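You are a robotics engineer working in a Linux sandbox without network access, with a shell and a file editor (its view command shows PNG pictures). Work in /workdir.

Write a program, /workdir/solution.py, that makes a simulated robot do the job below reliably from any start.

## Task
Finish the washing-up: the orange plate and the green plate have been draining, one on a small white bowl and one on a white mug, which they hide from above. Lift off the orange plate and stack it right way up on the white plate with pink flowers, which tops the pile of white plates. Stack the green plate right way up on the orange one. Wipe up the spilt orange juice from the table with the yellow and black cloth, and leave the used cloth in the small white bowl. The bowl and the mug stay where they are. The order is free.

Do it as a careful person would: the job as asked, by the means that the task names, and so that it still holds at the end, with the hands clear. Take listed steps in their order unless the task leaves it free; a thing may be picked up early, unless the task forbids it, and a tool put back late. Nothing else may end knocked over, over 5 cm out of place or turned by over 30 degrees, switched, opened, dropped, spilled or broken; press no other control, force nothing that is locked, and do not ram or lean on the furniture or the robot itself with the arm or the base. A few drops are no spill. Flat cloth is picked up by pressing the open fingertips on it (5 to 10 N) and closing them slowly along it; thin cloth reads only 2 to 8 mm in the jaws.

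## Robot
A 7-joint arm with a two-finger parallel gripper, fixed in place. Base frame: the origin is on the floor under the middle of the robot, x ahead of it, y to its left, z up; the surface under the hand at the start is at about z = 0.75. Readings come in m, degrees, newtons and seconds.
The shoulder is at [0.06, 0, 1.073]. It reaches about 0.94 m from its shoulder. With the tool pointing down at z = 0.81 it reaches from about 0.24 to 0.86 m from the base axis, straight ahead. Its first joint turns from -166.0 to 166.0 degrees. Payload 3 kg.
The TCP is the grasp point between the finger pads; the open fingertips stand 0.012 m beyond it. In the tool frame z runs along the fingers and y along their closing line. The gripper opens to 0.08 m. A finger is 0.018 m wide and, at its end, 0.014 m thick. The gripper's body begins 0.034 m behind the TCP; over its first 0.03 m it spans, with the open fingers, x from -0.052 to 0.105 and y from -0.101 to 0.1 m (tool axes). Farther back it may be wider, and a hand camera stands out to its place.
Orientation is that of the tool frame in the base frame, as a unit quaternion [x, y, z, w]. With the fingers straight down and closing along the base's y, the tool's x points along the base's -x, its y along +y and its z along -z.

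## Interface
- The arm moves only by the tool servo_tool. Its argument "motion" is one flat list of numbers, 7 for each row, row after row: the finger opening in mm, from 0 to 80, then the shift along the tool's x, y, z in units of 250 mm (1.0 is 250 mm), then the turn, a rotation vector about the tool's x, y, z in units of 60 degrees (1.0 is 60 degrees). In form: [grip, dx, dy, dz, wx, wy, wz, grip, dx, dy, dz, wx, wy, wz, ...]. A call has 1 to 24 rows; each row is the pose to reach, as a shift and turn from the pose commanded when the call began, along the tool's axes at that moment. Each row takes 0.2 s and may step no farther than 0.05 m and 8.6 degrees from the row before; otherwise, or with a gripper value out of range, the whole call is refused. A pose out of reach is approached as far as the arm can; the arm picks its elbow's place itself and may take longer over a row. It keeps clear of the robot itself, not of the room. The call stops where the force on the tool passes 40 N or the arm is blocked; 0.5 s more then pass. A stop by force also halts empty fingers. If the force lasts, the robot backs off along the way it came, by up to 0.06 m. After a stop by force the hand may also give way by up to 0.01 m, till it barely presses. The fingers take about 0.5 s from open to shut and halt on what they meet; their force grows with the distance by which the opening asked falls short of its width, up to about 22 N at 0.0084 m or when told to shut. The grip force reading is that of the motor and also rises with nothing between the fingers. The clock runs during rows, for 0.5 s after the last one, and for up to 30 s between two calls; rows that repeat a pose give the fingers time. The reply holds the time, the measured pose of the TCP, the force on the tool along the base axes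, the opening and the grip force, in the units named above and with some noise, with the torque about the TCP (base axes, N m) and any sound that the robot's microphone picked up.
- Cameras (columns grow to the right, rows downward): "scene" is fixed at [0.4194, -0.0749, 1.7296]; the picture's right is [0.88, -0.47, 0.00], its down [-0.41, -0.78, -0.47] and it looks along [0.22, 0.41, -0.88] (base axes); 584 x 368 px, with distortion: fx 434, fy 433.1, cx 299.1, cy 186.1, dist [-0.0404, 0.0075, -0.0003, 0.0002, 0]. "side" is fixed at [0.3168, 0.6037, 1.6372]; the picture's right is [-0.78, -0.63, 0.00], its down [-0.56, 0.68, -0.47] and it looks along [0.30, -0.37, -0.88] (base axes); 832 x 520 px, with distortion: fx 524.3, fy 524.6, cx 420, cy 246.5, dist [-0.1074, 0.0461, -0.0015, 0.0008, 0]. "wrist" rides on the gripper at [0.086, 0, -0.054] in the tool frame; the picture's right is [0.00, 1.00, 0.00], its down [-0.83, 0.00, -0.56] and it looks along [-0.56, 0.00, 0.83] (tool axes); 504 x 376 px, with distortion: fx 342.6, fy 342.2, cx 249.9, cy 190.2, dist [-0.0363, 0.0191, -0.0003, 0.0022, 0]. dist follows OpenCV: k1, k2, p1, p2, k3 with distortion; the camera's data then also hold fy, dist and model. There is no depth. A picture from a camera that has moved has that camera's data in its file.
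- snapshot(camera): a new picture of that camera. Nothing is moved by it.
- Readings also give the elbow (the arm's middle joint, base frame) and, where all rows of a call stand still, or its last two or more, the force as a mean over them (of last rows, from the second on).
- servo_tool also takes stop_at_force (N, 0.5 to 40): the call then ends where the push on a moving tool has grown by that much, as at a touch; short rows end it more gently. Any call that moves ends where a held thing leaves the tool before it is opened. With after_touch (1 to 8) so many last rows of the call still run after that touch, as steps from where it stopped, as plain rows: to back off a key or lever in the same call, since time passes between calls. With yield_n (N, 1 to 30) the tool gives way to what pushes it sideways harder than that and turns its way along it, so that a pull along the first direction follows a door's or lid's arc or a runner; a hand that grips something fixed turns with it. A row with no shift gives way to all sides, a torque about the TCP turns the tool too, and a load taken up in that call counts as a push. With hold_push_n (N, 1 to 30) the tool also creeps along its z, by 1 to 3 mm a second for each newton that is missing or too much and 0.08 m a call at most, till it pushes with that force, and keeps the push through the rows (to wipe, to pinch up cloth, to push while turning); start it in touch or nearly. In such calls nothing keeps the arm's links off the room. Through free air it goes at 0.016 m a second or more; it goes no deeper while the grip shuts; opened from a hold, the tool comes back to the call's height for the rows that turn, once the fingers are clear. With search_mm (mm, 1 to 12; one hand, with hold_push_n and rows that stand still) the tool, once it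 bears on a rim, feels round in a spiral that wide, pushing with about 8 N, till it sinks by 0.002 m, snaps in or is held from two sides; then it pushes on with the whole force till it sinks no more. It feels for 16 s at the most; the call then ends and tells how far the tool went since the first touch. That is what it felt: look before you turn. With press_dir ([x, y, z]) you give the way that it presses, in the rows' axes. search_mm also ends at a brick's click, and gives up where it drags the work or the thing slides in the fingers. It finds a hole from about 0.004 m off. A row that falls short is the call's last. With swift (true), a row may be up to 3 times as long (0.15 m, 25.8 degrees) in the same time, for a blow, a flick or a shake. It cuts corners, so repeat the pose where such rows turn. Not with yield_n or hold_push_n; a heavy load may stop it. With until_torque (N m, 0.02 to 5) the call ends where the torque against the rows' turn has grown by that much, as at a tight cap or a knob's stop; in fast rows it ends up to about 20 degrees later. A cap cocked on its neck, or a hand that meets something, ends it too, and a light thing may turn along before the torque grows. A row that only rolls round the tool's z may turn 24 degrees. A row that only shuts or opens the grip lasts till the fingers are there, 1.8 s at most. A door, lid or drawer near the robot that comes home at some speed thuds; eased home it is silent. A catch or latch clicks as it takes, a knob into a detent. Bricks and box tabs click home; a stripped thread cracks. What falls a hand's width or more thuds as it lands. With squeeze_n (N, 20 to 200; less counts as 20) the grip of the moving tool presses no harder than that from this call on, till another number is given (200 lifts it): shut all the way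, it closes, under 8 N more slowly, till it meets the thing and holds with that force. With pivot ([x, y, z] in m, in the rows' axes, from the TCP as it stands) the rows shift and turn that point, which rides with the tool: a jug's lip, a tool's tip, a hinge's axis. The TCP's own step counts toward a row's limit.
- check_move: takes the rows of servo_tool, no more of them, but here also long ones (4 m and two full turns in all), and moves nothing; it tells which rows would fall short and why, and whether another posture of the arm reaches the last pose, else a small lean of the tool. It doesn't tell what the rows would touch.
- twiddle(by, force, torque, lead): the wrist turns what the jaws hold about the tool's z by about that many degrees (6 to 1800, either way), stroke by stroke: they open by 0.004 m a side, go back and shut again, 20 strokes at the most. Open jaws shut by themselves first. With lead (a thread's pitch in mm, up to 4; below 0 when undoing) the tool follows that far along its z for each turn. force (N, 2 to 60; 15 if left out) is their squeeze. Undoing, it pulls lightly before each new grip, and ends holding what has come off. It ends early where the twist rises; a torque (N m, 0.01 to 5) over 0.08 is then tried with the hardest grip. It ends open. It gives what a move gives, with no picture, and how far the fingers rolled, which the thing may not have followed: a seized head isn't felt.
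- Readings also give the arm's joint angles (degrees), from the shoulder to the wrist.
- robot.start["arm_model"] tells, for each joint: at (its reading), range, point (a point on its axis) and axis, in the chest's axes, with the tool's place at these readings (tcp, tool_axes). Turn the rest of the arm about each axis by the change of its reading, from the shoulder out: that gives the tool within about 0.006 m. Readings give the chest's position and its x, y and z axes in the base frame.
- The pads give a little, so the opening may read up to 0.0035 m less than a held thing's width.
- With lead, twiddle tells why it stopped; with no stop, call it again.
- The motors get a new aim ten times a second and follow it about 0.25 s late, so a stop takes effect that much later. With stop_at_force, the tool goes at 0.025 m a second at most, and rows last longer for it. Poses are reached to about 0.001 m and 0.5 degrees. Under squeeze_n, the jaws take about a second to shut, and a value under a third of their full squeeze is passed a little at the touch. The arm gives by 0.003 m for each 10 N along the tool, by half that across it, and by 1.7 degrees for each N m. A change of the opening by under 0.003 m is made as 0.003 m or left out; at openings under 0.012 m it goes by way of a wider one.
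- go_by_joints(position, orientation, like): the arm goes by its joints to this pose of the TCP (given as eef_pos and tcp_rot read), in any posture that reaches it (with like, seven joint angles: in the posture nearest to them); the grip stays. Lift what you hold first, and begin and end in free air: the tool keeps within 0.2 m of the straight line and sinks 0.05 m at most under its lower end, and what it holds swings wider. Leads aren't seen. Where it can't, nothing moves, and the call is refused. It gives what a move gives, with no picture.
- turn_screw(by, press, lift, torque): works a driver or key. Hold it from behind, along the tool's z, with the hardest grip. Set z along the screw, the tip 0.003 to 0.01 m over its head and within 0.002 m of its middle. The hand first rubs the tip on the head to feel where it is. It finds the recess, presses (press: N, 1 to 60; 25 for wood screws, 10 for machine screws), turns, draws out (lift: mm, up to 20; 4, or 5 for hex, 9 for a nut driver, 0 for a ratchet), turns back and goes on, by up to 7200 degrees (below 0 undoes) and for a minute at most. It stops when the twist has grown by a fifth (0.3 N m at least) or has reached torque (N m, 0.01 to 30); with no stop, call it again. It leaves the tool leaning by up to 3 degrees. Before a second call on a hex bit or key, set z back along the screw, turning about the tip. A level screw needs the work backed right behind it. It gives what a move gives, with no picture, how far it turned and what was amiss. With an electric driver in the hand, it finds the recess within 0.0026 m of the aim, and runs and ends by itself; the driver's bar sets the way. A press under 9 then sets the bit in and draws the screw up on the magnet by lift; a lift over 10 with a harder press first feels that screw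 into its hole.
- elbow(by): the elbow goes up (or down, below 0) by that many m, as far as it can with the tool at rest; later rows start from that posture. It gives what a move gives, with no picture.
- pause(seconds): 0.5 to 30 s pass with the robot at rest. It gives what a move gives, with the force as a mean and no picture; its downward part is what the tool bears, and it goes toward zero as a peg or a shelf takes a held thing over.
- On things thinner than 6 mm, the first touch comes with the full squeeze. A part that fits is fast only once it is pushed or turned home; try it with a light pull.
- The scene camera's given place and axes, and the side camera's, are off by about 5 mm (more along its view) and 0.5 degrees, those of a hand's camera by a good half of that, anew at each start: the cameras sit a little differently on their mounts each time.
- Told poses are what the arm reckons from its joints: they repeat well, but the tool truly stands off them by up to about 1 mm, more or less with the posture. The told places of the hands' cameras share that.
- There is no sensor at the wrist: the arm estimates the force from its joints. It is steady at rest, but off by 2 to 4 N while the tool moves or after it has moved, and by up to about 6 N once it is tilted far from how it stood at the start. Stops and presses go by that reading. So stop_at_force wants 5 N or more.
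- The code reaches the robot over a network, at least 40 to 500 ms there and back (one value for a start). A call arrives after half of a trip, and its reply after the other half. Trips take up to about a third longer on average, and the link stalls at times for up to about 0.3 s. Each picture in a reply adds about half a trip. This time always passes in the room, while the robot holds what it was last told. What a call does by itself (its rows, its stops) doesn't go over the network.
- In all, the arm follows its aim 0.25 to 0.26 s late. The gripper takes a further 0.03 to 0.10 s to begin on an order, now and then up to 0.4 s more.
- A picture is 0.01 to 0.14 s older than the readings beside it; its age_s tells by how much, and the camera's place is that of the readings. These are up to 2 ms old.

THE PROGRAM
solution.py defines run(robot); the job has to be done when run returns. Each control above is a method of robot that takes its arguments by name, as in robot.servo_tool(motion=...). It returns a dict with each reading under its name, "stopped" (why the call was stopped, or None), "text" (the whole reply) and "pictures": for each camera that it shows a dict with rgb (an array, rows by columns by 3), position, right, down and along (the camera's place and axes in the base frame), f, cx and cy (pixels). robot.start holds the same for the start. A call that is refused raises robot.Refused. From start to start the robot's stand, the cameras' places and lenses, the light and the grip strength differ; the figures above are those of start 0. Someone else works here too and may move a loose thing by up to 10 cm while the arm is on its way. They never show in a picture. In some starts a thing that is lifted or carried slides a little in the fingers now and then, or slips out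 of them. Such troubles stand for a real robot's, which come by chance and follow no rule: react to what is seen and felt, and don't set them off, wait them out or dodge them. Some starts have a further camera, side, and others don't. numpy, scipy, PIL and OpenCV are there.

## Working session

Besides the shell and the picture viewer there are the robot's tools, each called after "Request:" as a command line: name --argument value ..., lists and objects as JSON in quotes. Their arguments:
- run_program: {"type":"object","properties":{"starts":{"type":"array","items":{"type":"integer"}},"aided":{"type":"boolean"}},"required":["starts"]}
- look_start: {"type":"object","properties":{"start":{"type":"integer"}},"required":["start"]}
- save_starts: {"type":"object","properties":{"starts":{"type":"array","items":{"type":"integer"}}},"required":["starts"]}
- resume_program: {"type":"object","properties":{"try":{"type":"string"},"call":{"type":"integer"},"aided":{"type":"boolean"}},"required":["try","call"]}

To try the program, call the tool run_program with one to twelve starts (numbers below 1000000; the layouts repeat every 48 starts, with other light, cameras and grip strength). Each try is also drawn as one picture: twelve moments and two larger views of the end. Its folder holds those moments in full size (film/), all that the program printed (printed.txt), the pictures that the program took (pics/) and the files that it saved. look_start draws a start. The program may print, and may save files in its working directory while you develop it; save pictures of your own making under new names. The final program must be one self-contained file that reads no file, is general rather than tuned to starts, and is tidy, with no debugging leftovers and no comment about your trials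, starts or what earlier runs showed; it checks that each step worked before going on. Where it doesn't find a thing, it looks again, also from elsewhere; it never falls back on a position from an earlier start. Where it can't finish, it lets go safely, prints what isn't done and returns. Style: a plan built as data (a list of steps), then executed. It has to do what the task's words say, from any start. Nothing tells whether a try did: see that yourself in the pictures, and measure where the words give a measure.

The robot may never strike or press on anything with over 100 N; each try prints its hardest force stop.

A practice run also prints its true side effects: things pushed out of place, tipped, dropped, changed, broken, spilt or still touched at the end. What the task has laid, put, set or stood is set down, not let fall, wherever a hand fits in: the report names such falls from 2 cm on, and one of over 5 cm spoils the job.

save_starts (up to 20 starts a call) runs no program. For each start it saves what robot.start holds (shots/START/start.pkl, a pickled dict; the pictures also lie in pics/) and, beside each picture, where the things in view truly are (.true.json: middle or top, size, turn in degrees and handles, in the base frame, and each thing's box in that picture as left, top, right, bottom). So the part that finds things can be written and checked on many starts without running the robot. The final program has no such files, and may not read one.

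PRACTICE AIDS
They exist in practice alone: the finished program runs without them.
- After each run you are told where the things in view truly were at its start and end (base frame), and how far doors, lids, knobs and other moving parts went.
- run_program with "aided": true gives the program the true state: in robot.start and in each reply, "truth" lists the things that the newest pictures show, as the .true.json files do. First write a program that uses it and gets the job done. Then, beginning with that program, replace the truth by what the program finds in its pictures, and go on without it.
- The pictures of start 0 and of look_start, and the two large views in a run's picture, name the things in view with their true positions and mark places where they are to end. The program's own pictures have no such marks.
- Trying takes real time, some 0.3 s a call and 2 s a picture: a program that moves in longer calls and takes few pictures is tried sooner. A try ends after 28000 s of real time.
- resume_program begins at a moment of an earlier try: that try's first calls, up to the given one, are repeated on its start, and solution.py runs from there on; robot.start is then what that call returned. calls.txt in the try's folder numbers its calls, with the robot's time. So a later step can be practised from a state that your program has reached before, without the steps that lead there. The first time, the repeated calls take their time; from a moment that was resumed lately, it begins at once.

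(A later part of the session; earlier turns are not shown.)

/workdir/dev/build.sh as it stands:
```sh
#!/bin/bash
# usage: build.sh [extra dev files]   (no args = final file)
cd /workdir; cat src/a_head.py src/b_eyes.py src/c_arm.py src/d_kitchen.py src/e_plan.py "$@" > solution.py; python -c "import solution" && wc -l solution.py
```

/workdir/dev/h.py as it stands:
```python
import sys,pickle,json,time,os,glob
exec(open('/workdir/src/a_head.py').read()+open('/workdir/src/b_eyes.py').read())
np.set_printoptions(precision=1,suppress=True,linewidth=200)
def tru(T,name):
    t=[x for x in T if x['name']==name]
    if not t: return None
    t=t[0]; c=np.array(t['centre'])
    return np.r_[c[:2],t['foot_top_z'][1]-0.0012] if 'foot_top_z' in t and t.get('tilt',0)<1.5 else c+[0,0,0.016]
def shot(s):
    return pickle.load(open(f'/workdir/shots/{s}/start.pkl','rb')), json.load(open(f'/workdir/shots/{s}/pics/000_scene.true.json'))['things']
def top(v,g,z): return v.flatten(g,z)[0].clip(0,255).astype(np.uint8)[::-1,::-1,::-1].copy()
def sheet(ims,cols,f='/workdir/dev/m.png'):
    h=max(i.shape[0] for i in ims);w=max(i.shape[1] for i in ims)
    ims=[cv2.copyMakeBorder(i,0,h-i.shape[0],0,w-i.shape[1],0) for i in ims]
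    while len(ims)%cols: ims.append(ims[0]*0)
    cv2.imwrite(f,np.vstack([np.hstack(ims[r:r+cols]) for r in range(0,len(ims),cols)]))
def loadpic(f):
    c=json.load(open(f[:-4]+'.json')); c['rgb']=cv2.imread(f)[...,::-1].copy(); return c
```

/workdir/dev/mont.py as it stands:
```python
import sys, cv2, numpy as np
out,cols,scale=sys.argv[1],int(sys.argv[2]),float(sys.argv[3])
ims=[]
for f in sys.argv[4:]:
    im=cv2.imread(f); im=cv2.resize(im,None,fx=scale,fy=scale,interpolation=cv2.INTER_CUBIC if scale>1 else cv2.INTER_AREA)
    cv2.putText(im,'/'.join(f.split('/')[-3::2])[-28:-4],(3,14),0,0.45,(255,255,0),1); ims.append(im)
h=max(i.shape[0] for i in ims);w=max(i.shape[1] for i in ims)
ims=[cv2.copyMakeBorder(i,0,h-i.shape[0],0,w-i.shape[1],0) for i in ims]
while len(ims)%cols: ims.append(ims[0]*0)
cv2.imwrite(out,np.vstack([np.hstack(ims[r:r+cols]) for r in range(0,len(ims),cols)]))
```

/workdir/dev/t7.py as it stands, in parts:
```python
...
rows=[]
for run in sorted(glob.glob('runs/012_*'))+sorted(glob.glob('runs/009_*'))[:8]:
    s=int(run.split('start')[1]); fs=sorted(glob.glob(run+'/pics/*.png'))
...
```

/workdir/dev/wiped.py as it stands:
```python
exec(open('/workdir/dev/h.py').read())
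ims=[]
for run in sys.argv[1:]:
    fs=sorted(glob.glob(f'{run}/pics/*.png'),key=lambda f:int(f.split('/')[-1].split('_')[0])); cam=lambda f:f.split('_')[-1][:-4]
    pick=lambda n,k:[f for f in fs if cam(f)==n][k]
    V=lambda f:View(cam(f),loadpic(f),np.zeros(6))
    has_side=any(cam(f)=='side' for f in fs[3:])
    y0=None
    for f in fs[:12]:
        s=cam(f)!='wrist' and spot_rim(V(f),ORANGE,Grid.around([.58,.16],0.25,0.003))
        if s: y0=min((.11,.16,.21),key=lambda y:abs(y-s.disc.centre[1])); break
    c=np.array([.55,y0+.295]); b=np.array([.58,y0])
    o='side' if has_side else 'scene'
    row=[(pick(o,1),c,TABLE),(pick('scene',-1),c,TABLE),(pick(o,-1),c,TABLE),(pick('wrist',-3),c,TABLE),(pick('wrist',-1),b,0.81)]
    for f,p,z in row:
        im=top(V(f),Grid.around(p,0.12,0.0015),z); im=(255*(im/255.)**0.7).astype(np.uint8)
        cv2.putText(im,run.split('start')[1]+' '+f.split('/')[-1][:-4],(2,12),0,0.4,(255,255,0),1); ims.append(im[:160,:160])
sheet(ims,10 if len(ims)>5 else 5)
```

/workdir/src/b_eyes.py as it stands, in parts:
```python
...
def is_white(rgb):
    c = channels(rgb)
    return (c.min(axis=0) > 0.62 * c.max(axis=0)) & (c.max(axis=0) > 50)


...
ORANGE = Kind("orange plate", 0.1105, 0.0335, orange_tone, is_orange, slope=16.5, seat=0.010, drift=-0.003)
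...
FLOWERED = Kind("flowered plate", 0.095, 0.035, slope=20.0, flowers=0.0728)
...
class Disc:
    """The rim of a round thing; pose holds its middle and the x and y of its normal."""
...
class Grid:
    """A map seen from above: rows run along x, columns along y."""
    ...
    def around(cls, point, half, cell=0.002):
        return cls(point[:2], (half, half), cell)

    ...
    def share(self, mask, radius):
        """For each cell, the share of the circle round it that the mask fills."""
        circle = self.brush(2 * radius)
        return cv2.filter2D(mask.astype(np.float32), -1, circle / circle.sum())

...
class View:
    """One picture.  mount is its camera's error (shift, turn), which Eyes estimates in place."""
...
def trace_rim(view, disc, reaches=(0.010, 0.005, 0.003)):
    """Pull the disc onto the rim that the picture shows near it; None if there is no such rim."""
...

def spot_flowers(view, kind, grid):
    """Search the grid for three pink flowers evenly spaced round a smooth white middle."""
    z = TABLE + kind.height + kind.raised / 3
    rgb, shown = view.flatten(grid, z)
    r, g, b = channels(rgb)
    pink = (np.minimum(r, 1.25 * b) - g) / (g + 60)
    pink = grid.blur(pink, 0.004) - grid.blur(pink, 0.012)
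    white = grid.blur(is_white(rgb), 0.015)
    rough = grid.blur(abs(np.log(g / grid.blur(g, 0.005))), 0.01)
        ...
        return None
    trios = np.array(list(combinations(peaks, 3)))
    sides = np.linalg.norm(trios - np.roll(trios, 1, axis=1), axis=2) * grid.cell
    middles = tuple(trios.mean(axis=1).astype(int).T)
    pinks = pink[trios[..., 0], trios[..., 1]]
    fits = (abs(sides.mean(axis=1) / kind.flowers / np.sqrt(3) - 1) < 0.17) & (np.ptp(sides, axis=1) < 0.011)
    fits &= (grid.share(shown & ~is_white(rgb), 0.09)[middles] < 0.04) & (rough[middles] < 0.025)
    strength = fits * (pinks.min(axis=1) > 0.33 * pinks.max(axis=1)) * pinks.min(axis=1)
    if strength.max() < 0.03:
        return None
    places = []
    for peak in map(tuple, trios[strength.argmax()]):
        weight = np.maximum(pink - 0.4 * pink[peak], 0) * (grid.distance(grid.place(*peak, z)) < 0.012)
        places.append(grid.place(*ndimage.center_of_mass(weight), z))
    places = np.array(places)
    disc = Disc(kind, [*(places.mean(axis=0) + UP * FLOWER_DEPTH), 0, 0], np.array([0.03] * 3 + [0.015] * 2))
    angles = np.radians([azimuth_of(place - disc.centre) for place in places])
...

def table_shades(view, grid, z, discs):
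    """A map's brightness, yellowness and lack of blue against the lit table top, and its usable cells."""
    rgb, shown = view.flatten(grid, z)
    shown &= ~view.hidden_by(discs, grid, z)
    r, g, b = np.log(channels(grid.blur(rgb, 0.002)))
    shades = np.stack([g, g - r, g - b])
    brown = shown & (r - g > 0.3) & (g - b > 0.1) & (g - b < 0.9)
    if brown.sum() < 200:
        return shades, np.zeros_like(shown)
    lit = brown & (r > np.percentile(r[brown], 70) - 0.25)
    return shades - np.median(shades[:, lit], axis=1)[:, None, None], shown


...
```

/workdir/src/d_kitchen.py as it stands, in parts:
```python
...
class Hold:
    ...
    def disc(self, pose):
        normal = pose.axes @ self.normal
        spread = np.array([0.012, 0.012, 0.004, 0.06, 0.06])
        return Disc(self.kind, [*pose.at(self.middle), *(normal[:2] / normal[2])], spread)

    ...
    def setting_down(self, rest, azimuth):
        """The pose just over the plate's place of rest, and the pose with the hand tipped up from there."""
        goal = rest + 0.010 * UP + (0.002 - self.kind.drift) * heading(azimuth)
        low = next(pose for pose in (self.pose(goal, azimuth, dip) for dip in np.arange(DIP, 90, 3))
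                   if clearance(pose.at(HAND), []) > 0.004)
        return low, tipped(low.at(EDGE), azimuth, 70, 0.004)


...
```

```bash
cd /workdir; sed -i 's/goal = rest + 0.010 \* UP/goal = rest + 0.012 * UP/' src/d_kitchen.py; python dev/mkfault.py 9 0:cloth:101 1:cloth:2 2:cloth:105 4:cloth:7 5:cloth:108 8:cloth:110 9:cloth:10 10:cloth:111 && dev/build.sh dev/trace.py dev/fault.py
```

```text
1235 solution.py
```

Request:
run_program --starts '[0,1,2,4,5,8,9,10]'

```text
start 0: the program ran to its end; ended at 215 s after 166 calls; force stops 0; side effects: none; picture: runs/016_start0/film.png
truly, at the start (base frame, m): plastic plate middle [0.58, 0.21, 0.819], turned -90.0 degrees; flowered plate middle [0.886, 0.261, 0.802], turned -90.0 degrees; ribbed plate middle [0.39, 0.35, 0.847], turned -90.0 degrees; microfibre cloth middle [0.715, 0.513, 0.768], its own corners [[0.607, 0.546, 0.755], [0.715, 0.51, 0.753], [0.763, 0.473, 0.753], [0.717, 0.51, 0.791]], 31% lying open; cereal bowl middle [0.58, 0.21, 0.784], turned -90.0 degrees; tumbler middle [0.622, -0.118, 0.796], turned -90.0 degrees; tumbler middle [0.61, -0.025, 0.796], turned -90.0 degrees; spoon middle [0.548, -0.34, 0.759], turned 93.0 degrees; spoon middle [0.592, -0.34, 0.759], turned 88.0 degrees; fork middle [0.636, -0.34, 0.761], turned 92.0 degrees
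truly, at the end (base frame, m): plastic plate middle [0.884, 0.264, 0.815], turned -46.0 degrees; flowered plate middle [0.886, 0.262, 0.802], turned -90.0 degrees; ribbed plate middle [0.89, 0.262, 0.821], turned -66.0 degrees; microfibre cloth middle [0.578, 0.203, 0.8], its own corners [[0.555, 0.164, 0.781], [0.575, 0.212, 0.814], [0.614, 0.133, 0.823], [0.637, 0.22, 0.787]], 16% lying open; cereal bowl middle [0.58, 0.21, 0.784], turned -90.0 degrees; hanging loop middle [0.603, 0.132, 0.801]; enamel mug middle [0.39, 0.335, 0.79], turned -90.0 degrees; tumbler middle [0.61, -0.025, 0.796], turned -90.0 degrees; tumbler middle [0.622, -0.118, 0.796], turned -90.0 degrees
truly, parts that move: room door turns from 0 (shut) to 85 (open) degrees: 0 at the start, 0 to 0 on the way, 0 at the end
Not yet (wipe up the juice with the cloth): the cloth isn't in the fingers.
The washing-up is finished.

start 1: the program ran to its end; ended at 192 s after 156 calls; force stops 0; side effects: none; picture: runs/016_start1/film.png
truly, at the start (base frame, m): plastic plate middle [0.58, 0.11, 0.819], turned -90.0 degrees; flowered plate middle [0.886, 0.161, 0.802], turned -90.0 degrees; ribbed plate middle [0.39, 0.25, 0.847], turned -90.0 degrees; microfibre cloth middle [0.715, 0.413, 0.768], its own corners [[0.606, 0.446, 0.755], [0.715, 0.41, 0.753], [0.763, 0.373, 0.753], [0.717, 0.41, 0.791]], 31% lying open; enamel mug middle [0.39, 0.235, 0.79], turned -90.0 degrees; tumbler middle [0.61, -0.125, 0.796], turned -90.0 degrees
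truly, at the end (base frame, m): plastic plate middle [0.885, 0.164, 0.814], turned -43.0 degrees; flowered plate middle [0.886, 0.162, 0.802], turned -90.0 degrees; ribbed plate middle [0.89, 0.164, 0.821], turned -67.0 degrees; microfibre cloth middle [0.574, 0.106, 0.791], its own corners [[0.574, 0.083, 0.761], [0.584, 0.114, 0.822], [0.564, 0.078, 0.79], [0.568, 0.098, 0.761]], 20% lying open; cereal bowl middle [0.58, 0.105, 0.784], turned -90.0 degrees; enamel mug middle [0.39, 0.235, 0.79], turned -90.0 degrees; tumbler middle [0.61, -0.125, 0.796], turned -90.0 degrees; tumbler middle [0.622, -0.218, 0.796], turned -90.0 degrees
truly, parts that move: room door turns from 0 (shut) to 85 (open) degrees: 0 at the start, 0 to 0 on the way, 0 at the end
Not yet (wipe up the juice with the cloth): the cloth isn't in the fingers.
The washing-up is finished.

start 2: the program ran to its end; ended at 288 s after 160 calls; force stops 0; side effects: none; picture: runs/016_start2/film.png
truly, at the start (base frame, m): plastic plate middle [0.58, 0.16, 0.819], turned -90.0 degrees; flowered plate middle [0.886, 0.211, 0.802], turned -90.0 degrees; ribbed plate middle [0.39, 0.3, 0.847], turned -90.0 degrees; microfibre cloth middle [0.715, 0.463, 0.768], its own corners [[0.607, 0.496, 0.755], [0.715, 0.46, 0.753], [0.763, 0.423, 0.753], [0.717, 0.46, 0.791]], 31% lying open; enamel mug middle [0.39, 0.285, 0.79], turned -90.0 degrees; tumbler middle [0.61, -0.075, 0.796], turned -90.0 degrees
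truly, at the end (base frame, m): plastic plate middle [0.888, 0.215, 0.814], turned -45.0 degrees; flowered plate middle [0.885, 0.213, 0.802], turned -90.0 degrees; ribbed plate middle [0.885, 0.215, 0.82], turned -71.0 degrees; microfibre cloth middle [0.575, 0.178, 0.793], its own corners [[0.547, 0.118, 0.783], [0.584, 0.18, 0.799], [0.606, 0.137, 0.763], [0.526, 0.218, 0.755]], 22% lying open; cereal bowl middle [0.58, 0.16, 0.784], turned -90.0 degrees; hanging loop middle [0.596, 0.126, 0.771]; enamel mug middle [0.39, 0.285, 0.79], turned -90.0 degrees; tumbler middle [0.61, -0.075, 0.796], turned -90.0 degrees; tumbler middle [0.622, -0.168, 0.796], turned -90.0 degrees
truly, parts that move: room door turns from 0 (shut) to 85 (open) degrees: 0 at the start, 0 to 0 on the way, 0 at the end
Not yet (stack the green plate on the orange plate): it doesn't look done.
Not yet (stack the green plate on the orange plate): it doesn't look done.
Not yet (stack the green plate on the orange plate): it doesn't look done.
Not yet (stack the green plate on the orange plate): it doesn't look done.
Not done: stack the green plate on the orange plate (it doesn't look done).

start 4: the program ran to its end; ended at 406 s after 297 calls; force stops 0; side effects: none; picture: runs/016_start4/film.png
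truly, at the start (base frame, m): plastic plate middle [0.58, 0.21, 0.819], turned -90.0 degrees; flowered plate middle [0.886, 0.261, 0.802], turned -90.0 degrees; ribbed plate middle [0.39, 0.35, 0.847], turned -90.0 degrees; microfibre cloth middle [0.715, 0.513, 0.768], its own corners [[0.607, 0.546, 0.755], [0.715, 0.51, 0.753], [0.763, 0.473, 0.753], [0.717, 0.51, 0.791]], 31% lying open; cereal bowl middle [0.58, 0.21, 0.784], turned -90.0 degrees; enamel mug middle [0.39, 0.335, 0.79], turned -90.0 degrees; tumbler middle [0.61, -0.025, 0.796], turned -90.0 degrees
truly, at the end (base frame, m): plastic plate middle [0.885, 0.264, 0.815], turned -46.0 degrees; flowered plate middle [0.886, 0.261, 0.802], turned -90.0 degrees; ribbed plate middle [0.886, 0.265, 0.82], turned -66.0 degrees; microfibre cloth middle [0.579, 0.213, 0.793], its own corners [[0.533, 0.175, 0.789], [0.589, 0.194, 0.806], [0.542, 0.167, 0.786], [0.594, 0.2, 0.761]], 16% lying open; cereal bowl middle [0.58, 0.21, 0.784], turned -90.0 degrees; hanging loop middle [0.558, 0.157, 0.793]; enamel mug middle [0.39, 0.335, 0.79], turned -90.0 degrees; tumbler middle [0.61, -0.025, 0.796], turned -90.0 degrees; tumbler middle [0.622, -0.118, 0.796], turned -90.0 degrees
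truly, parts that move: room door turns from 0 (shut) to 85 (open) degrees: 0 at the start, 0 to 0 on the way, 0 at the end
Not yet (stack the orange plate on the flowered plate): the flowered plate is nowhere to be seen.
Not yet (stack the orange plate on the flowered plate): the flowered plate is nowhere to be seen.
Not yet (wipe up the juice with the cloth): the cloth isn't in the fingers.
The washing-up is finished.

start 5: the program ran to its end; ended at 262 s after 136 calls; force stops 0; side effects: none; picture: runs/016_start5/film.png
truly, at the start (base frame, m): plastic plate middle [0.58, 0.11, 0.819], turned -90.0 degrees; flowered plate middle [0.886, 0.161, 0.802], turned -90.0 degrees; ribbed plate middle [0.39, 0.25, 0.847], turned -90.0 degrees; microfibre cloth middle [0.715, 0.413, 0.768], its own corners [[0.606, 0.446, 0.755], [0.715, 0.41, 0.753], [0.763, 0.373, 0.753], [0.717, 0.41, 0.791]], 31% lying open; cereal bowl middle [0.58, 0.11, 0.784], turned -90.0 degrees; enamel mug middle [0.39, 0.235, 0.79], turned -90.0 degrees
truly, at the end (base frame, m): plastic plate middle [0.886, 0.164, 0.814], turned -42.0 degrees; flowered plate middle [0.886, 0.162, 0.802], turned -90.0 degrees; ribbed plate middle [0.89, 0.163, 0.821], turned -66.0 degrees; microfibre cloth middle [0.572, 0.113, 0.793], its own corners [[0.583, 0.139, 0.779], [0.58, 0.125, 0.797], [0.555, 0.121, 0.764], [0.591, 0.095, 0.76]], 16% lying open; cereal bowl middle [0.58, 0.11, 0.784], turned -90.0 degrees; hanging loop middle [0.573, 0.113, 0.761]; enamel mug middle [0.39, 0.235, 0.79], turned -90.0 degrees; tumbler middle [0.61, -0.125, 0.796], turned -90.0 degrees; tumbler middle [0.622, -0.218, 0.796], turned -90.0 degrees
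truly, parts that move: room door turns from 0 (shut) to 85 (open) degrees: 0 at the start, 0 to 0 on the way, 0 at the end
Not yet (wipe up the juice with the cloth): the cloth isn't in the fingers.
The washing-up is finished.

start 8: the program ran to its end; ended at 208 s after 142 calls; force stops 0; side effects: none; picture: runs/016_start8/film.png
truly, at the start (base frame, m): plastic plate middle [0.58, 0.21, 0.819], turned -90.0 degrees; flowered plate middle [0.886, 0.261, 0.802], turned -90.0 degrees; ribbed plate middle [0.39, 0.35, 0.847], turned -90.0 degrees; microfibre cloth middle [0.715, 0.513, 0.768], its own corners [[0.607, 0.546, 0.755], [0.715, 0.51, 0.753], [0.763, 0.473, 0.753], [0.717, 0.51, 0.791]], 31% lying open; tumbler middle [0.61, -0.025, 0.796], turned -90.0 degrees; enamel mug middle [0.39, 0.335, 0.79], turned -90.0 degrees; tumbler middle [0.622, -0.118, 0.796], turned -90.0 degrees; lettered plate middle [0.885, 0.261, 0.794], turned -90.0 degrees; large soup plate middle [0.88, 0.27, 0.787], turned -90.0 degrees
truly, at the end (base frame, m): plastic plate middle [0.885, 0.264, 0.814], turned -48.0 degrees; flowered plate middle [0.886, 0.262, 0.802], turned -90.0 degrees; ribbed plate middle [0.885, 0.264, 0.82], turned -66.0 degrees; microfibre cloth middle [0.592, 0.203, 0.796], its own corners [[0.578, 0.181, 0.761], [0.586, 0.187, 0.767], [0.59, 0.141, 0.761], [0.634, 0.244, 0.753]], 29% lying open; cereal bowl middle [0.601, 0.171, 0.784], turned -72.0 degrees; hanging loop middle [0.607, 0.129, 0.775]; enamel mug middle [0.39, 0.335, 0.79], turned -90.0 degrees; tumbler middle [0.61, -0.025, 0.796], turned -90.0 degrees; tumbler middle [0.622, -0.118, 0.796], turned -90.0 degrees
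truly, parts that move: room door turns from 0 (shut) to 85 (open) degrees: 0 at the start, 0 to 0 on the way, 0 at the end
Not yet (leave the cloth in the white bowl): the cloth isn't in the fingers.
The washing-up is finished.

start 9: the program ran to its end; ended at 291 s after 176 calls; force stops 0; side effects: none; picture: runs/016_start9/film.png
truly, at the start (base frame, m): plastic plate middle [0.58, 0.11, 0.819], turned -90.0 degrees; flowered plate middle [0.886, 0.161, 0.802], turned -90.0 degrees; ribbed plate middle [0.39, 0.25, 0.847], turned -90.0 degrees; microfibre cloth middle [0.715, 0.413, 0.768], its own corners [[0.606, 0.446, 0.755], [0.715, 0.41, 0.753], [0.763, 0.373, 0.753], [0.717, 0.41, 0.791]], 31% lying open; cereal bowl middle [0.58, 0.11, 0.784], turned -90.0 degrees; enamel mug middle [0.39, 0.235, 0.79], turned -90.0 degrees
truly, at the end (base frame, m): plastic plate middle [0.883, 0.165, 0.814], turned -42.0 degrees; flowered plate middle [0.885, 0.163, 0.802], turned -89.0 degrees; ribbed plate middle [0.889, 0.165, 0.821], turned -63.0 degrees; microfibre cloth middle [0.568, 0.111, 0.794], its own corners [[0.586, 0.092, 0.79], [0.544, 0.1, 0.772], [0.609, 0.104, 0.76], [0.605, 0.126, 0.763]], 18% lying open; cereal bowl middle [0.577, 0.109, 0.784], turned -89.0 degrees; enamel mug middle [0.39, 0.235, 0.79], turned -90.0 degrees; tumbler middle [0.61, -0.125, 0.796], turned -90.0 degrees; tumbler middle [0.622, -0.218, 0.796], turned -90.0 degrees
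truly, parts that move: room door turns from 0 (shut) to 85 (open) degrees: 0 at the start, 0 to 0 on the way, 0 at the end
Not yet (leave the cloth in the white bowl): the cloth isn't in the fingers.
Not yet (leave the cloth in the white bowl): the cloth isn't in the fingers.
The washing-up is finished.

start 10: the program ran to its end; ended at 226 s after 142 calls; force stops 0; side effects: none; picture: runs/016_start10/film.png
truly, at the start (base frame, m): plastic plate middle [0.58, 0.16, 0.819], turned -90.0 degrees; flowered plate middle [0.886, 0.211, 0.802], turned -90.0 degrees; ribbed plate middle [0.39, 0.3, 0.847], turned -90.0 degrees; microfibre cloth middle [0.715, 0.463, 0.768], its own corners [[0.607, 0.496, 0.755], [0.715, 0.46, 0.753], [0.763, 0.423, 0.753], [0.717, 0.46, 0.791]], 31% lying open; cereal bowl middle [0.58, 0.16, 0.784], turned -90.0 degrees; enamel mug middle [0.39, 0.285, 0.79], turned -90.0 degrees
truly, at the end (base frame, m): plastic plate middle [0.886, 0.215, 0.814], turned -44.0 degrees; flowered plate middle [0.886, 0.212, 0.802], turned -90.0 degrees; ribbed plate middle [0.889, 0.211, 0.821], turned -68.0 degrees; microfibre cloth middle [0.59, 0.178, 0.791], its own corners [[0.595, 0.179, 0.761], [0.62, 0.193, 0.78], [0.638, 0.144, 0.785], [0.578, 0.182, 0.76]], 17% lying open; cereal bowl middle [0.591, 0.174, 0.784], turned -68.0 degrees; hanging loop middle [0.643, 0.144, 0.802]; enamel mug middle [0.39, 0.285, 0.79], turned -90.0 degrees; tumbler middle [0.61, -0.075, 0.796], turned -90.0 degrees; tumbler middle [0.622, -0.168, 0.796], turned -90.0 degrees
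truly, parts that move: room door turns from 0 (shut) to 85 (open) degrees: 0 at the start, 0 to 0 on the way, 0 at the end
Not yet (leave the cloth in the white bowl): the cloth isn't in the fingers.
The washing-up is finished.
```

```bash
cd /workdir; head -12 runs/016_start4/log.txt | cut -c1-150; grep -n 'find flowered' runs/016_start4/log.txt | grep -v None | cut -c1-120; echo; grep -E 'Eyes find|is_stacked|put_plate' runs/016_start2/log.txt | cut -c1-130; for s in 2 8 9 10; do echo == $s; sed -n '/FAULT/,$p' runs/016_start$s/log.txt | grep -E 'overhang|locate cloth|working|find white|stopped' | cut -c1-150; done; python dev/wiped.py runs/016_start*; cp dev/m.png dev/m2.png; python dev/mont.py dev/m.png 3 0.8 runs/016_start4/pics/00[123]*.png runs/016_start4/pics/00[6789]*.png
```

```text
Eyes find orange plate [3] -> orange plate[0.578 0.208 0.835] t0.4 misfit 4 1.0s
Eyes find green plate [3] -> green plate[0.389 0.35  0.862] t0.4 misfit 10 1.1s
Eyes find flowered plate [3] -> flowered plate[0.885 0.261 0.818] t0.4 misfit 12 0.7s
Kitchen survey -> None  2.8s
  swing True t6.5 p[0.7639, 0.2247, 1.0444] F[-1.7, 0.1, -0.1] gap0.0801 q[18, 30, 0, 82, 0, 58, 2]  
Eyes find flowered plate [3] -> None misfit 12 0.4s
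  swing True t10.7 p[0.4771, 0.304, 0.9949] F[0.5, -0.3, 1.3] gap0.0801 q[32, 0, 4, 131, 0, 49, 4]  
Eyes find flowered plate [3] -> flowered plate[0.885 0.26  0.817] t0.5 misfit 13 0.3s
  swing True t14.8 p[0.7626, 0.2689, 1.0457] F[-0.9, -0.3, -0.1] gap0.0801 q[21, 33, 0, 78, -1, 59, 35]  
Eyes find flowered plate [3] -> None misfit 13 0.4s
  swing True t19.7 p[0.4758, -0.0433, 0.9948] F[-0.2, -0.4, -0.1] gap0.0801 q[-5, -16, -1, 148, 0, 48, -36]  
Eyes find flowered plate [3] -> flowered plate[0.886 0.26  0.817] t0.6 misfit 13 0.3s
3:Eyes find flowered plate [3] -> flowered plate[0.885 0.261 0.818] t0.4 misfit 12 0.7s
8:Eyes find flowered plate [3] -> flowered plate[0.885 0.26  0.817] t0.5 misfit 13 0.3s
12:Eyes find flowered plate [3] -> flowered plate[0.886 0.26  0.817] t0.6 misfit 13 0.3s
16:Eyes find flowered plate [3] -> flowered plate[0.886 0.26  0.817] t0.6 misfit 13 0.3s
20:Eyes find flowered plate [3] -> flowered plate[0.886 0.262 0.818] t0.6 misfit 14 0.5s
24:Eyes find flowered plate [3] -> flowered plate[0.886 0.262 0.817] t0.6 misfit 14 0.3s
28:Eyes find flowered plate [3] -> flowered plate[0.886 0.262 0.817] t0.6 misfit 14 0.4s
35:Eyes find flowered plate [3] -> flowered plate[0.886 0.262 0.817] t0.6 misfit 15 0.3s
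39:Eyes find flowered plate [3] -> flowered plate[0.886 0.262 0.817] t0.6 misfit 15 0.5s
43:Eyes find flowered plate [3] -> flowered plate[0.886 0.262 0.817] t0.6 misfit 15 0.5s
47:Eyes find flowered plate [3] -> flowered plate[0.886 0.262 0.817] t0.6 misfit 15 0.5s
51:Eyes find flowered plate [3] -> flowered plate[0.886 0.262 0.817] t0.6 misfit 16 0.6s
55:Eyes find flowered plate [3] -> flowered plate[0.886 0.262 0.817] t0.6 misfit 16 0.5s
62:Eyes find flowered plate [3] -> flowered plate[0.886 0.262 0.817] t0.6 misfit 16 0.5s
66:Eyes find flowered plate [3] -> flowered plate[0.886 0.262 0.817] t0.6 misfit 17 0.7s
70:Eyes find flowered plate [3] -> flowered plate[0.886 0.262 0.816] t0.6 misfit 17 0.6s
74:Eyes find flowered plate [3] -> flowered plate[0.886 0.262 0.817] t0.6 misfit 17 0.7s
78:Eyes find flowered plate [3] -> flowered plate[0.886 0.262 0.816] t0.6 misfit 17 0.7s
80:Eyes find flowered plate [3] -> flowered plate[0.886 0.262 0.817] t0.6 misfit 17 0.8s
95:Eyes find flowered plate [3] -> flowered plate[0.886 0.262 0.818] t0.6 misfit 24 0.9s

Eyes find orange plate [2] -> orange plate[0.58  0.161 0.835] t0.2 misfit 2 0.7s
Eyes find green plate [2] -> green plate[0.39  0.301 0.861] t0.3 misfit 3 0.7s
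Eyes find flowered plate [2] -> flowered plate[0.884 0.211 0.823] t0.0 misfit 3 0.2s
Eyes find flowered plate [2] -> flowered plate[0.884 0.213 0.822] t0.3 misfit 4 0.2s
Eyes find orange plate [2] -> orange plate[0.58  0.161 0.836] t0.2 misfit 6 0.2s
Eyes find orange plate [2] -> orange plate[0.581 0.161 0.835] t0.2 misfit 9 0.4s
Eyes find flowered plate [2] -> flowered plate[0.886 0.213 0.821] t0.4 misfit 9 0.2s
Kitchen put_plate [0.886 0.213 0.831] -41.507 -> None  0.1s
Eyes find orange plate [2] -> orange plate[0.886 0.215 0.83 ] t3.0 misfit 17 0.7s
Kitchen is_stacked orange plate flowered plate -> True  0.7s
Eyes find orange plate [2] -> orange plate[0.886 0.215 0.83 ] t3.1 misfit 17 0.8s
Eyes find green plate [2] -> green plate[0.391 0.301 0.861] t0.1 misfit 20 0.4s
Eyes find green plate [2] -> green plate[0.391 0.301 0.861] t0.2 misfit 21 0.4s
Eyes find orange plate [2] -> orange plate[0.885 0.217 0.859] t5.5 misfit 25 0.9s
Kitchen put_plate [0.885 0.217 0.866] -41.199 -> None  0.2s
Eyes find green plate [2] -> green plate[0.889 0.215 0.835] t3.1 misfit 34 1.2s
Kitchen is_stacked green plate orange plate -> False  1.2s
Eyes find green plate [2] -> green plate[0.889 0.215 0.835] t3.1 misfit 40 0.7s
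Eyes find green plate [2] -> green plate[0.888 0.216 0.836] t3.2 misfit 80 0.8s
Kitchen is_stacked green plate orange plate -> False  0.8s
Eyes find green plate [2] -> green plate[0.888 0.216 0.836] t3.2 misfit 113 1.0s
Eyes find green plate [2] -> green plate[0.887 0.216 0.834] t1.9 misfit 125 2.5s
Kitchen is_stacked green plate orange plate -> False  2.5s
Eyes find green plate [2] -> green plate[0.886 0.217 0.835] t1.9 misfit 139 1.3s
Eyes find green plate [2] -> green plate[0.886 0.216 0.835] t1.9 misfit 150 1.0s
Kitchen is_stacked green plate orange plate -> False  1.1s
Eyes find white bowl [2] -> None misfit 150 0.2s
Eyes find white bowl [2] -> white bowl[0.586 0.162 0.831] t1.8 misfit 151 0.8s
Eyes find white bowl [2] -> white bowl[0.581 0.161 0.819] t1.2 misfit 178 4.5s
Eyes find white bowl [2] -> white bowl[0.582 0.161 0.82 ] t2.8 misfit 184 2.4s
Eyes find white bowl [2] -> white bowl[0.581 0.161 0.819] t1.7 misfit 218 4.1s
== 2
Eyes find white bowl [2] -> white bowl[0.582 0.161 0.82 ] t2.8 misfit 184 2.4s
Eyes find white bowl [2] -> white bowl[0.581 0.161 0.819] t1.7 misfit 218 4.1s
    spot_overhang wrist ['87.390', '3.600']
== 8
Kitchen locate cloth  -> P[0.556 0.288] r0.099 a35  0.3s
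Kitchen working_pose [0.556 0.288 0.792] -> [0.556 0.288 0.792]  0.0s
Eyes find white bowl [2] -> None misfit 59 0.3s
  send False short 0.030 0.7 t200.4 p[0.5805, 0.2114, 0.8273] F[0.8, 4.0, -0.7] gap0.015 q[24, 25, -2, 125, 3, 30, -8] {'stop_at_force': 6} stopped in
Eyes find white bowl [2] -> None misfit 59 0.4s
    spot_overhang wrist ['121.770', '0.000']
== 9
Kitchen locate cloth  -> P[0.645 0.192] r0.108 a134  0.5s
Kitchen working_pose [0.645 0.192 0.793] -> [0.645 0.192 0.793]  0.1s
  send False short 0.040 0.5 t223.5 p[0.6458, 0.1919, 0.8334] F[1.1, -0.6, 1.7] gap0.08 q[18, 31, 0, 113, -1, 36, 2] {'stop_at_force': 7} stopped in r
Kitchen locate cloth  -> P[0.652 0.212] r0.094 a84  0.6s
Kitchen working_pose [0.652 0.212 0.762] -> [0.652 0.212 0.762]  0.4s
  send False short 0.015 0.5 t249.9 p[0.6534, 0.2117, 0.7768] F[0.0, -1.2, 4.7] gap0.08 q[20, 40, -1, 108, 0, 32, -178] {'stop_at_force': 7} stopped i
Eyes find white bowl [3] -> white bowl[0.58  0.11  0.819] t0.1 misfit 114 1.5s
Eyes find white bowl [3] -> white bowl[0.58  0.11  0.819] t0.1 misfit 168 1.8s
    spot_overhang wrist ['66.960', '0.000']
== 10
Kitchen locate cloth  -> P[0.483 0.197] r0.086 a99  0.5s
Kitchen working_pose [0.483 0.197 0.794] -> [0.483 0.197 0.794]  0.0s
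Eyes find white bowl [2] -> white bowl[0.595 0.172 0.832] t3.1 misfit 61 1.2s
Eyes find white bowl [2] -> white bowl[0.591 0.172 0.821] t1.5 misfit 85 1.5s
    spot_overhang wrist ['93.150', '0.000']
```

View /workdir/dev/m2.png

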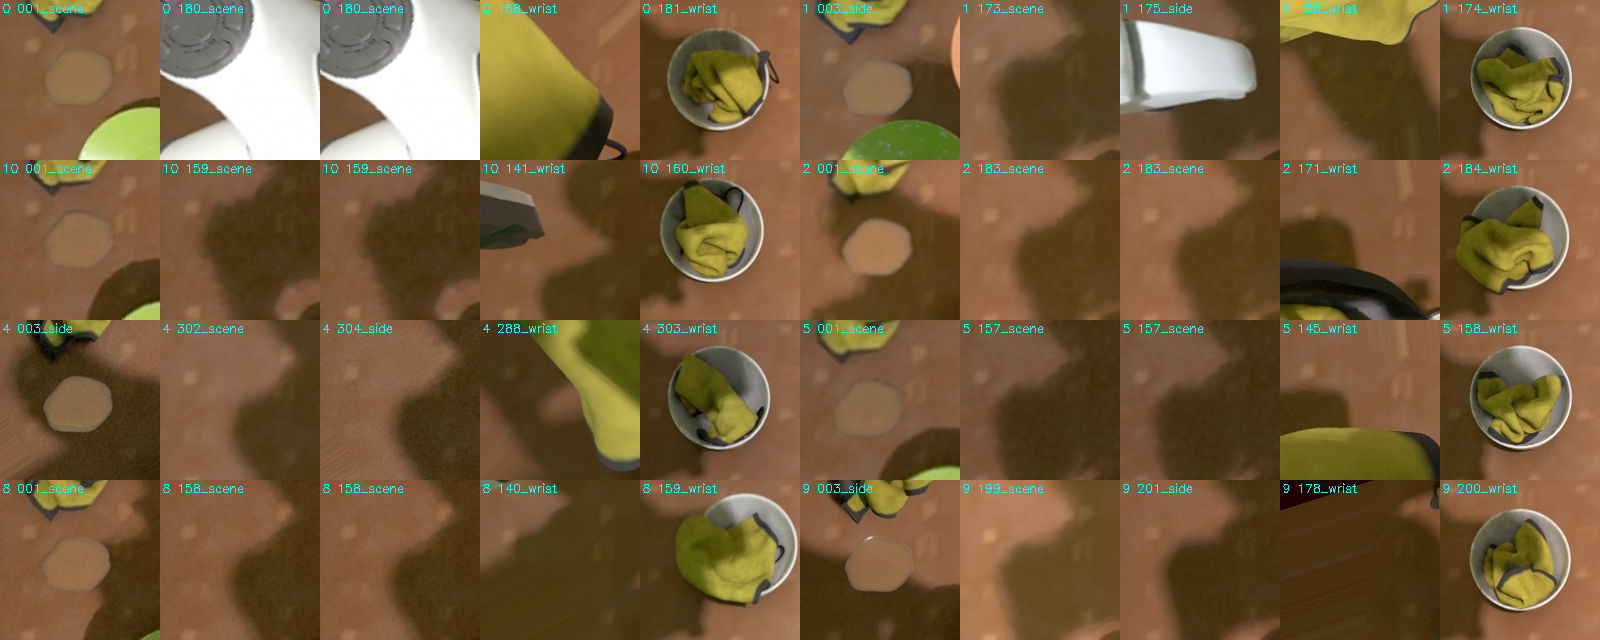

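```bash
cd /workdir; ls runs/016_start4/pics | grep png | head -15 | tr '\n' ' '; echo; ls runs/016_start2/pics | grep png | sed -n '20,40p' | tr '\n' ' '; W=($(ls runs/016_start4/pics/*wrist.png)); S=($(ls runs/016_start2/pics/*scene.png)); V=($(ls runs/016_start2/pics/*wrist.png)); python dev/mont.py dev/m.png 3 1 ${W[2]} ${W[4]} $(ls runs/016_start4/pics/*side.png | sed -n 3p) ${S[12]} ${V[12]} ${V[7]}
```

```text
000_scene.png 000_side.png 000_wrist.png 001_scene.png 002_wrist.png 003_side.png 006_scene.png 007_wrist.png 008_side.png 010_scene.png 011_wrist.png 012_side.png 014_scene.png 015_wrist.png 016_side.png 
043_scene.png 044_wrist.png 047_scene.png 048_wrist.png 051_scene.png 052_wrist.png 055_scene.png 056_wrist.png 061_scene.png 062_wrist.png 065_scene.png 066_wrist.png 079_scene.png 080_wrist.png 082_scene.png 083_wrist.png 094_scene.png 095_wrist.png 097_scene.png 098_wrist.png 108_scene.png 
```

View /workdir/dev/m.png

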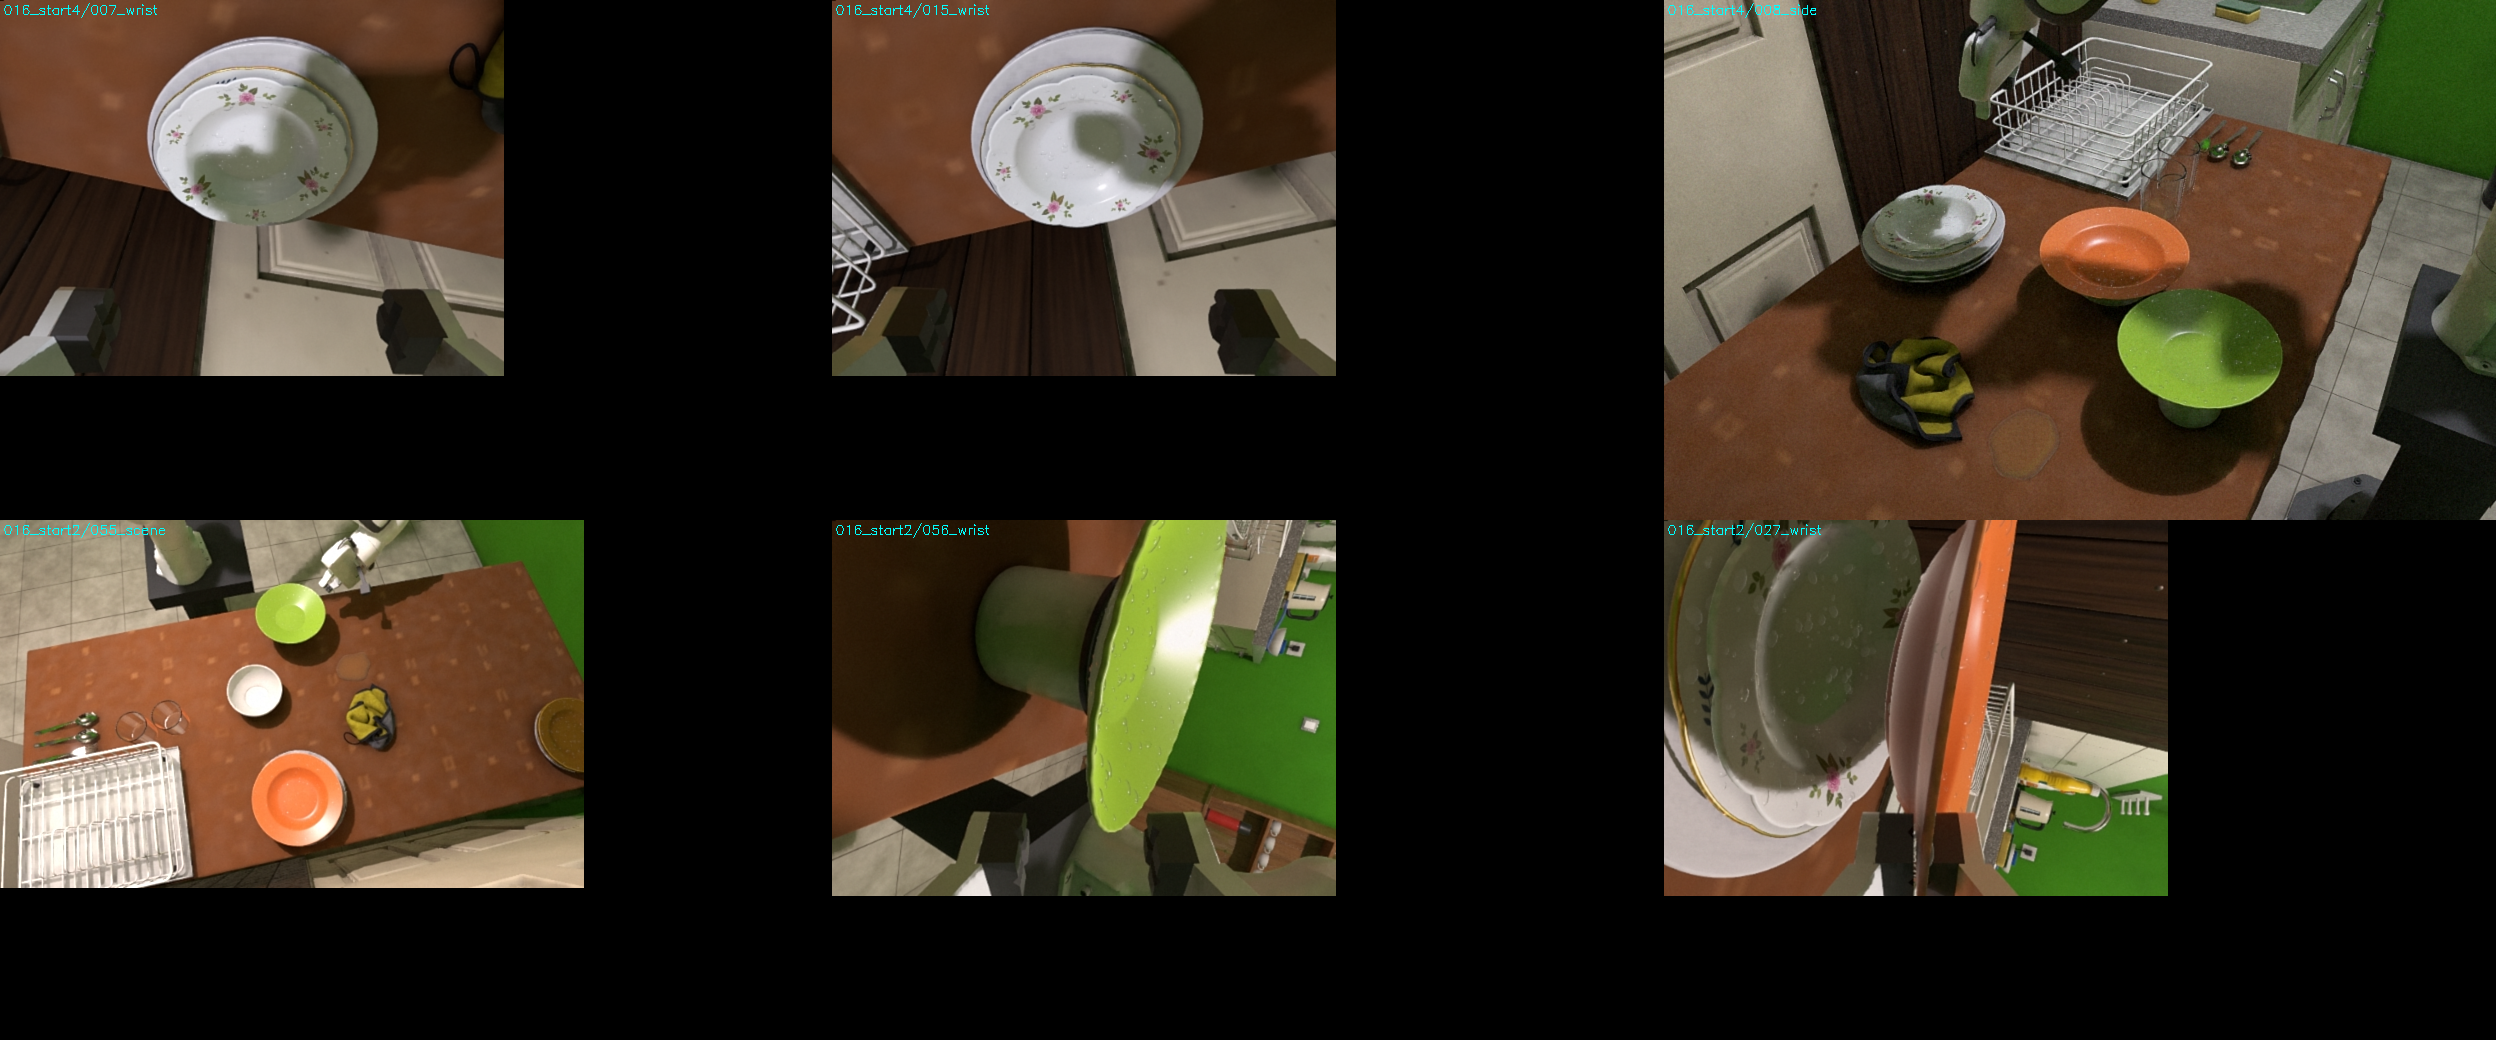

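```bash
cd /workdir; cat > dev/t10.py <<'E'
import sys; sys.path.insert(0,'dev')
from h import *
np.set_printoptions(precision=3)
src=open('src/b_eyes.py').read()
code=src[src.index('def spot_flowers'):src.index('def table_shades')].replace("    if strength.max() < 0.03:","    k=np.argmin(np.hypot(*(np.array([grid.x[middles],grid.y[middles]])-P[:2,None]))+np.ptp(sides,axis=1)+abs(sides.mean(axis=1)-0.126)-0.1*pinks.min(axis=1)); INFO[:]=[*np.sort(pinks[k]),np.ptp(sides[k]),grid.share(shown & ~is_white(rgb), 0.09)[middles][k],rough[middles][k]]\n    if strength.max() < 0.03:")
INFO=[]; exec(code)
Y0=lambda s:.21 if s%4==0 and s<=16 else .11 if s in(1,5,9,13,17,20,23) else .16
rows=[]
for run in sorted(glob.glob('runs/01[3-6]_*')+glob.glob('runs/009_*')+glob.glob('runs/010_*')):
    s=int(run.split('start')[1]); P=np.array([.886,Y0(s)+.051,.82])
    f=sorted(glob.glob(run+'/pics/*wrist.png'))[2]
    r=spot_flowers(View('wrist',loadpic(f),np.zeros(6)),FLOWERED,Grid.around(P,0.25,0.003))
    rows.append(list(INFO))
    if not r: print(f,np.array(INFO))
R=np.array(rows); print(len(R),'\nmin',R.min(0),'\nmed',np.median(R,0),'\n90%',np.percentile(R,90,0),'\nmax',R.max(0))
for f in ('055_scene','061_scene'):
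    v=View('scene',loadpic(f'runs/016_start2/pics/{f}.png'),np.zeros(6))
    s=trace_rim(v,Disc(ORANGE,[0.886,0.215,0.83,-0.04,0.03])); print(f,s.support,s.disc.pose)
    im=cv2.resize(cv2.imread(f'runs/016_start2/pics/{f}.png'),None,fx=5,fy=5,interpolation=cv2.INTER_CUBIC)
    for p in s.pixels: cv2.circle(im,tuple(((p+.5)*5).astype(int)),2,(255,0,0),-1)
    c=((s.pixels.mean(0))*5).astype(int); cv2.imwrite('dev/m.png',im[c[1]-300:c[1]+300,c[0]-320:c[0]+320])
E
python dev/t10.py
```

```text
runs/010_start0/pics/007_wrist.png [0.061 0.086 0.095 0.003 0.022 0.048]
runs/010_start4/pics/007_wrist.png [0.095 0.153 0.156 0.003 0.007 0.034]
runs/013_start8/pics/005_wrist.png [0.08  0.147 0.163 0.003 0.006 0.03 ]
runs/014_start12/pics/007_wrist.png [0.061 0.095 0.149 0.003 0.015 0.031]
runs/016_start0/pics/005_wrist.png [0.034 0.06  0.099 0.003 0.025 0.046]
runs/016_start4/pics/007_wrist.png [0.097 0.151 0.155 0.003 0.007 0.034]
runs/016_start8/pics/005_wrist.png [0.079 0.142 0.167 0.003 0.007 0.029]
52 
min [0.034 0.06  0.095 0.    0.001 0.003] 
med [0.15  0.178 0.185 0.002 0.004 0.005] 
90% [0.166 0.189 0.2   0.003 0.013 0.03 ] 
max [0.171 0.199 0.212 0.005 0.025 0.048]
055_scene 0.875 [ 0.88   0.213  0.837 -0.008  0.134]
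061_scene 0.8854166666666666 [ 0.88   0.213  0.837 -0.014  0.129]
```

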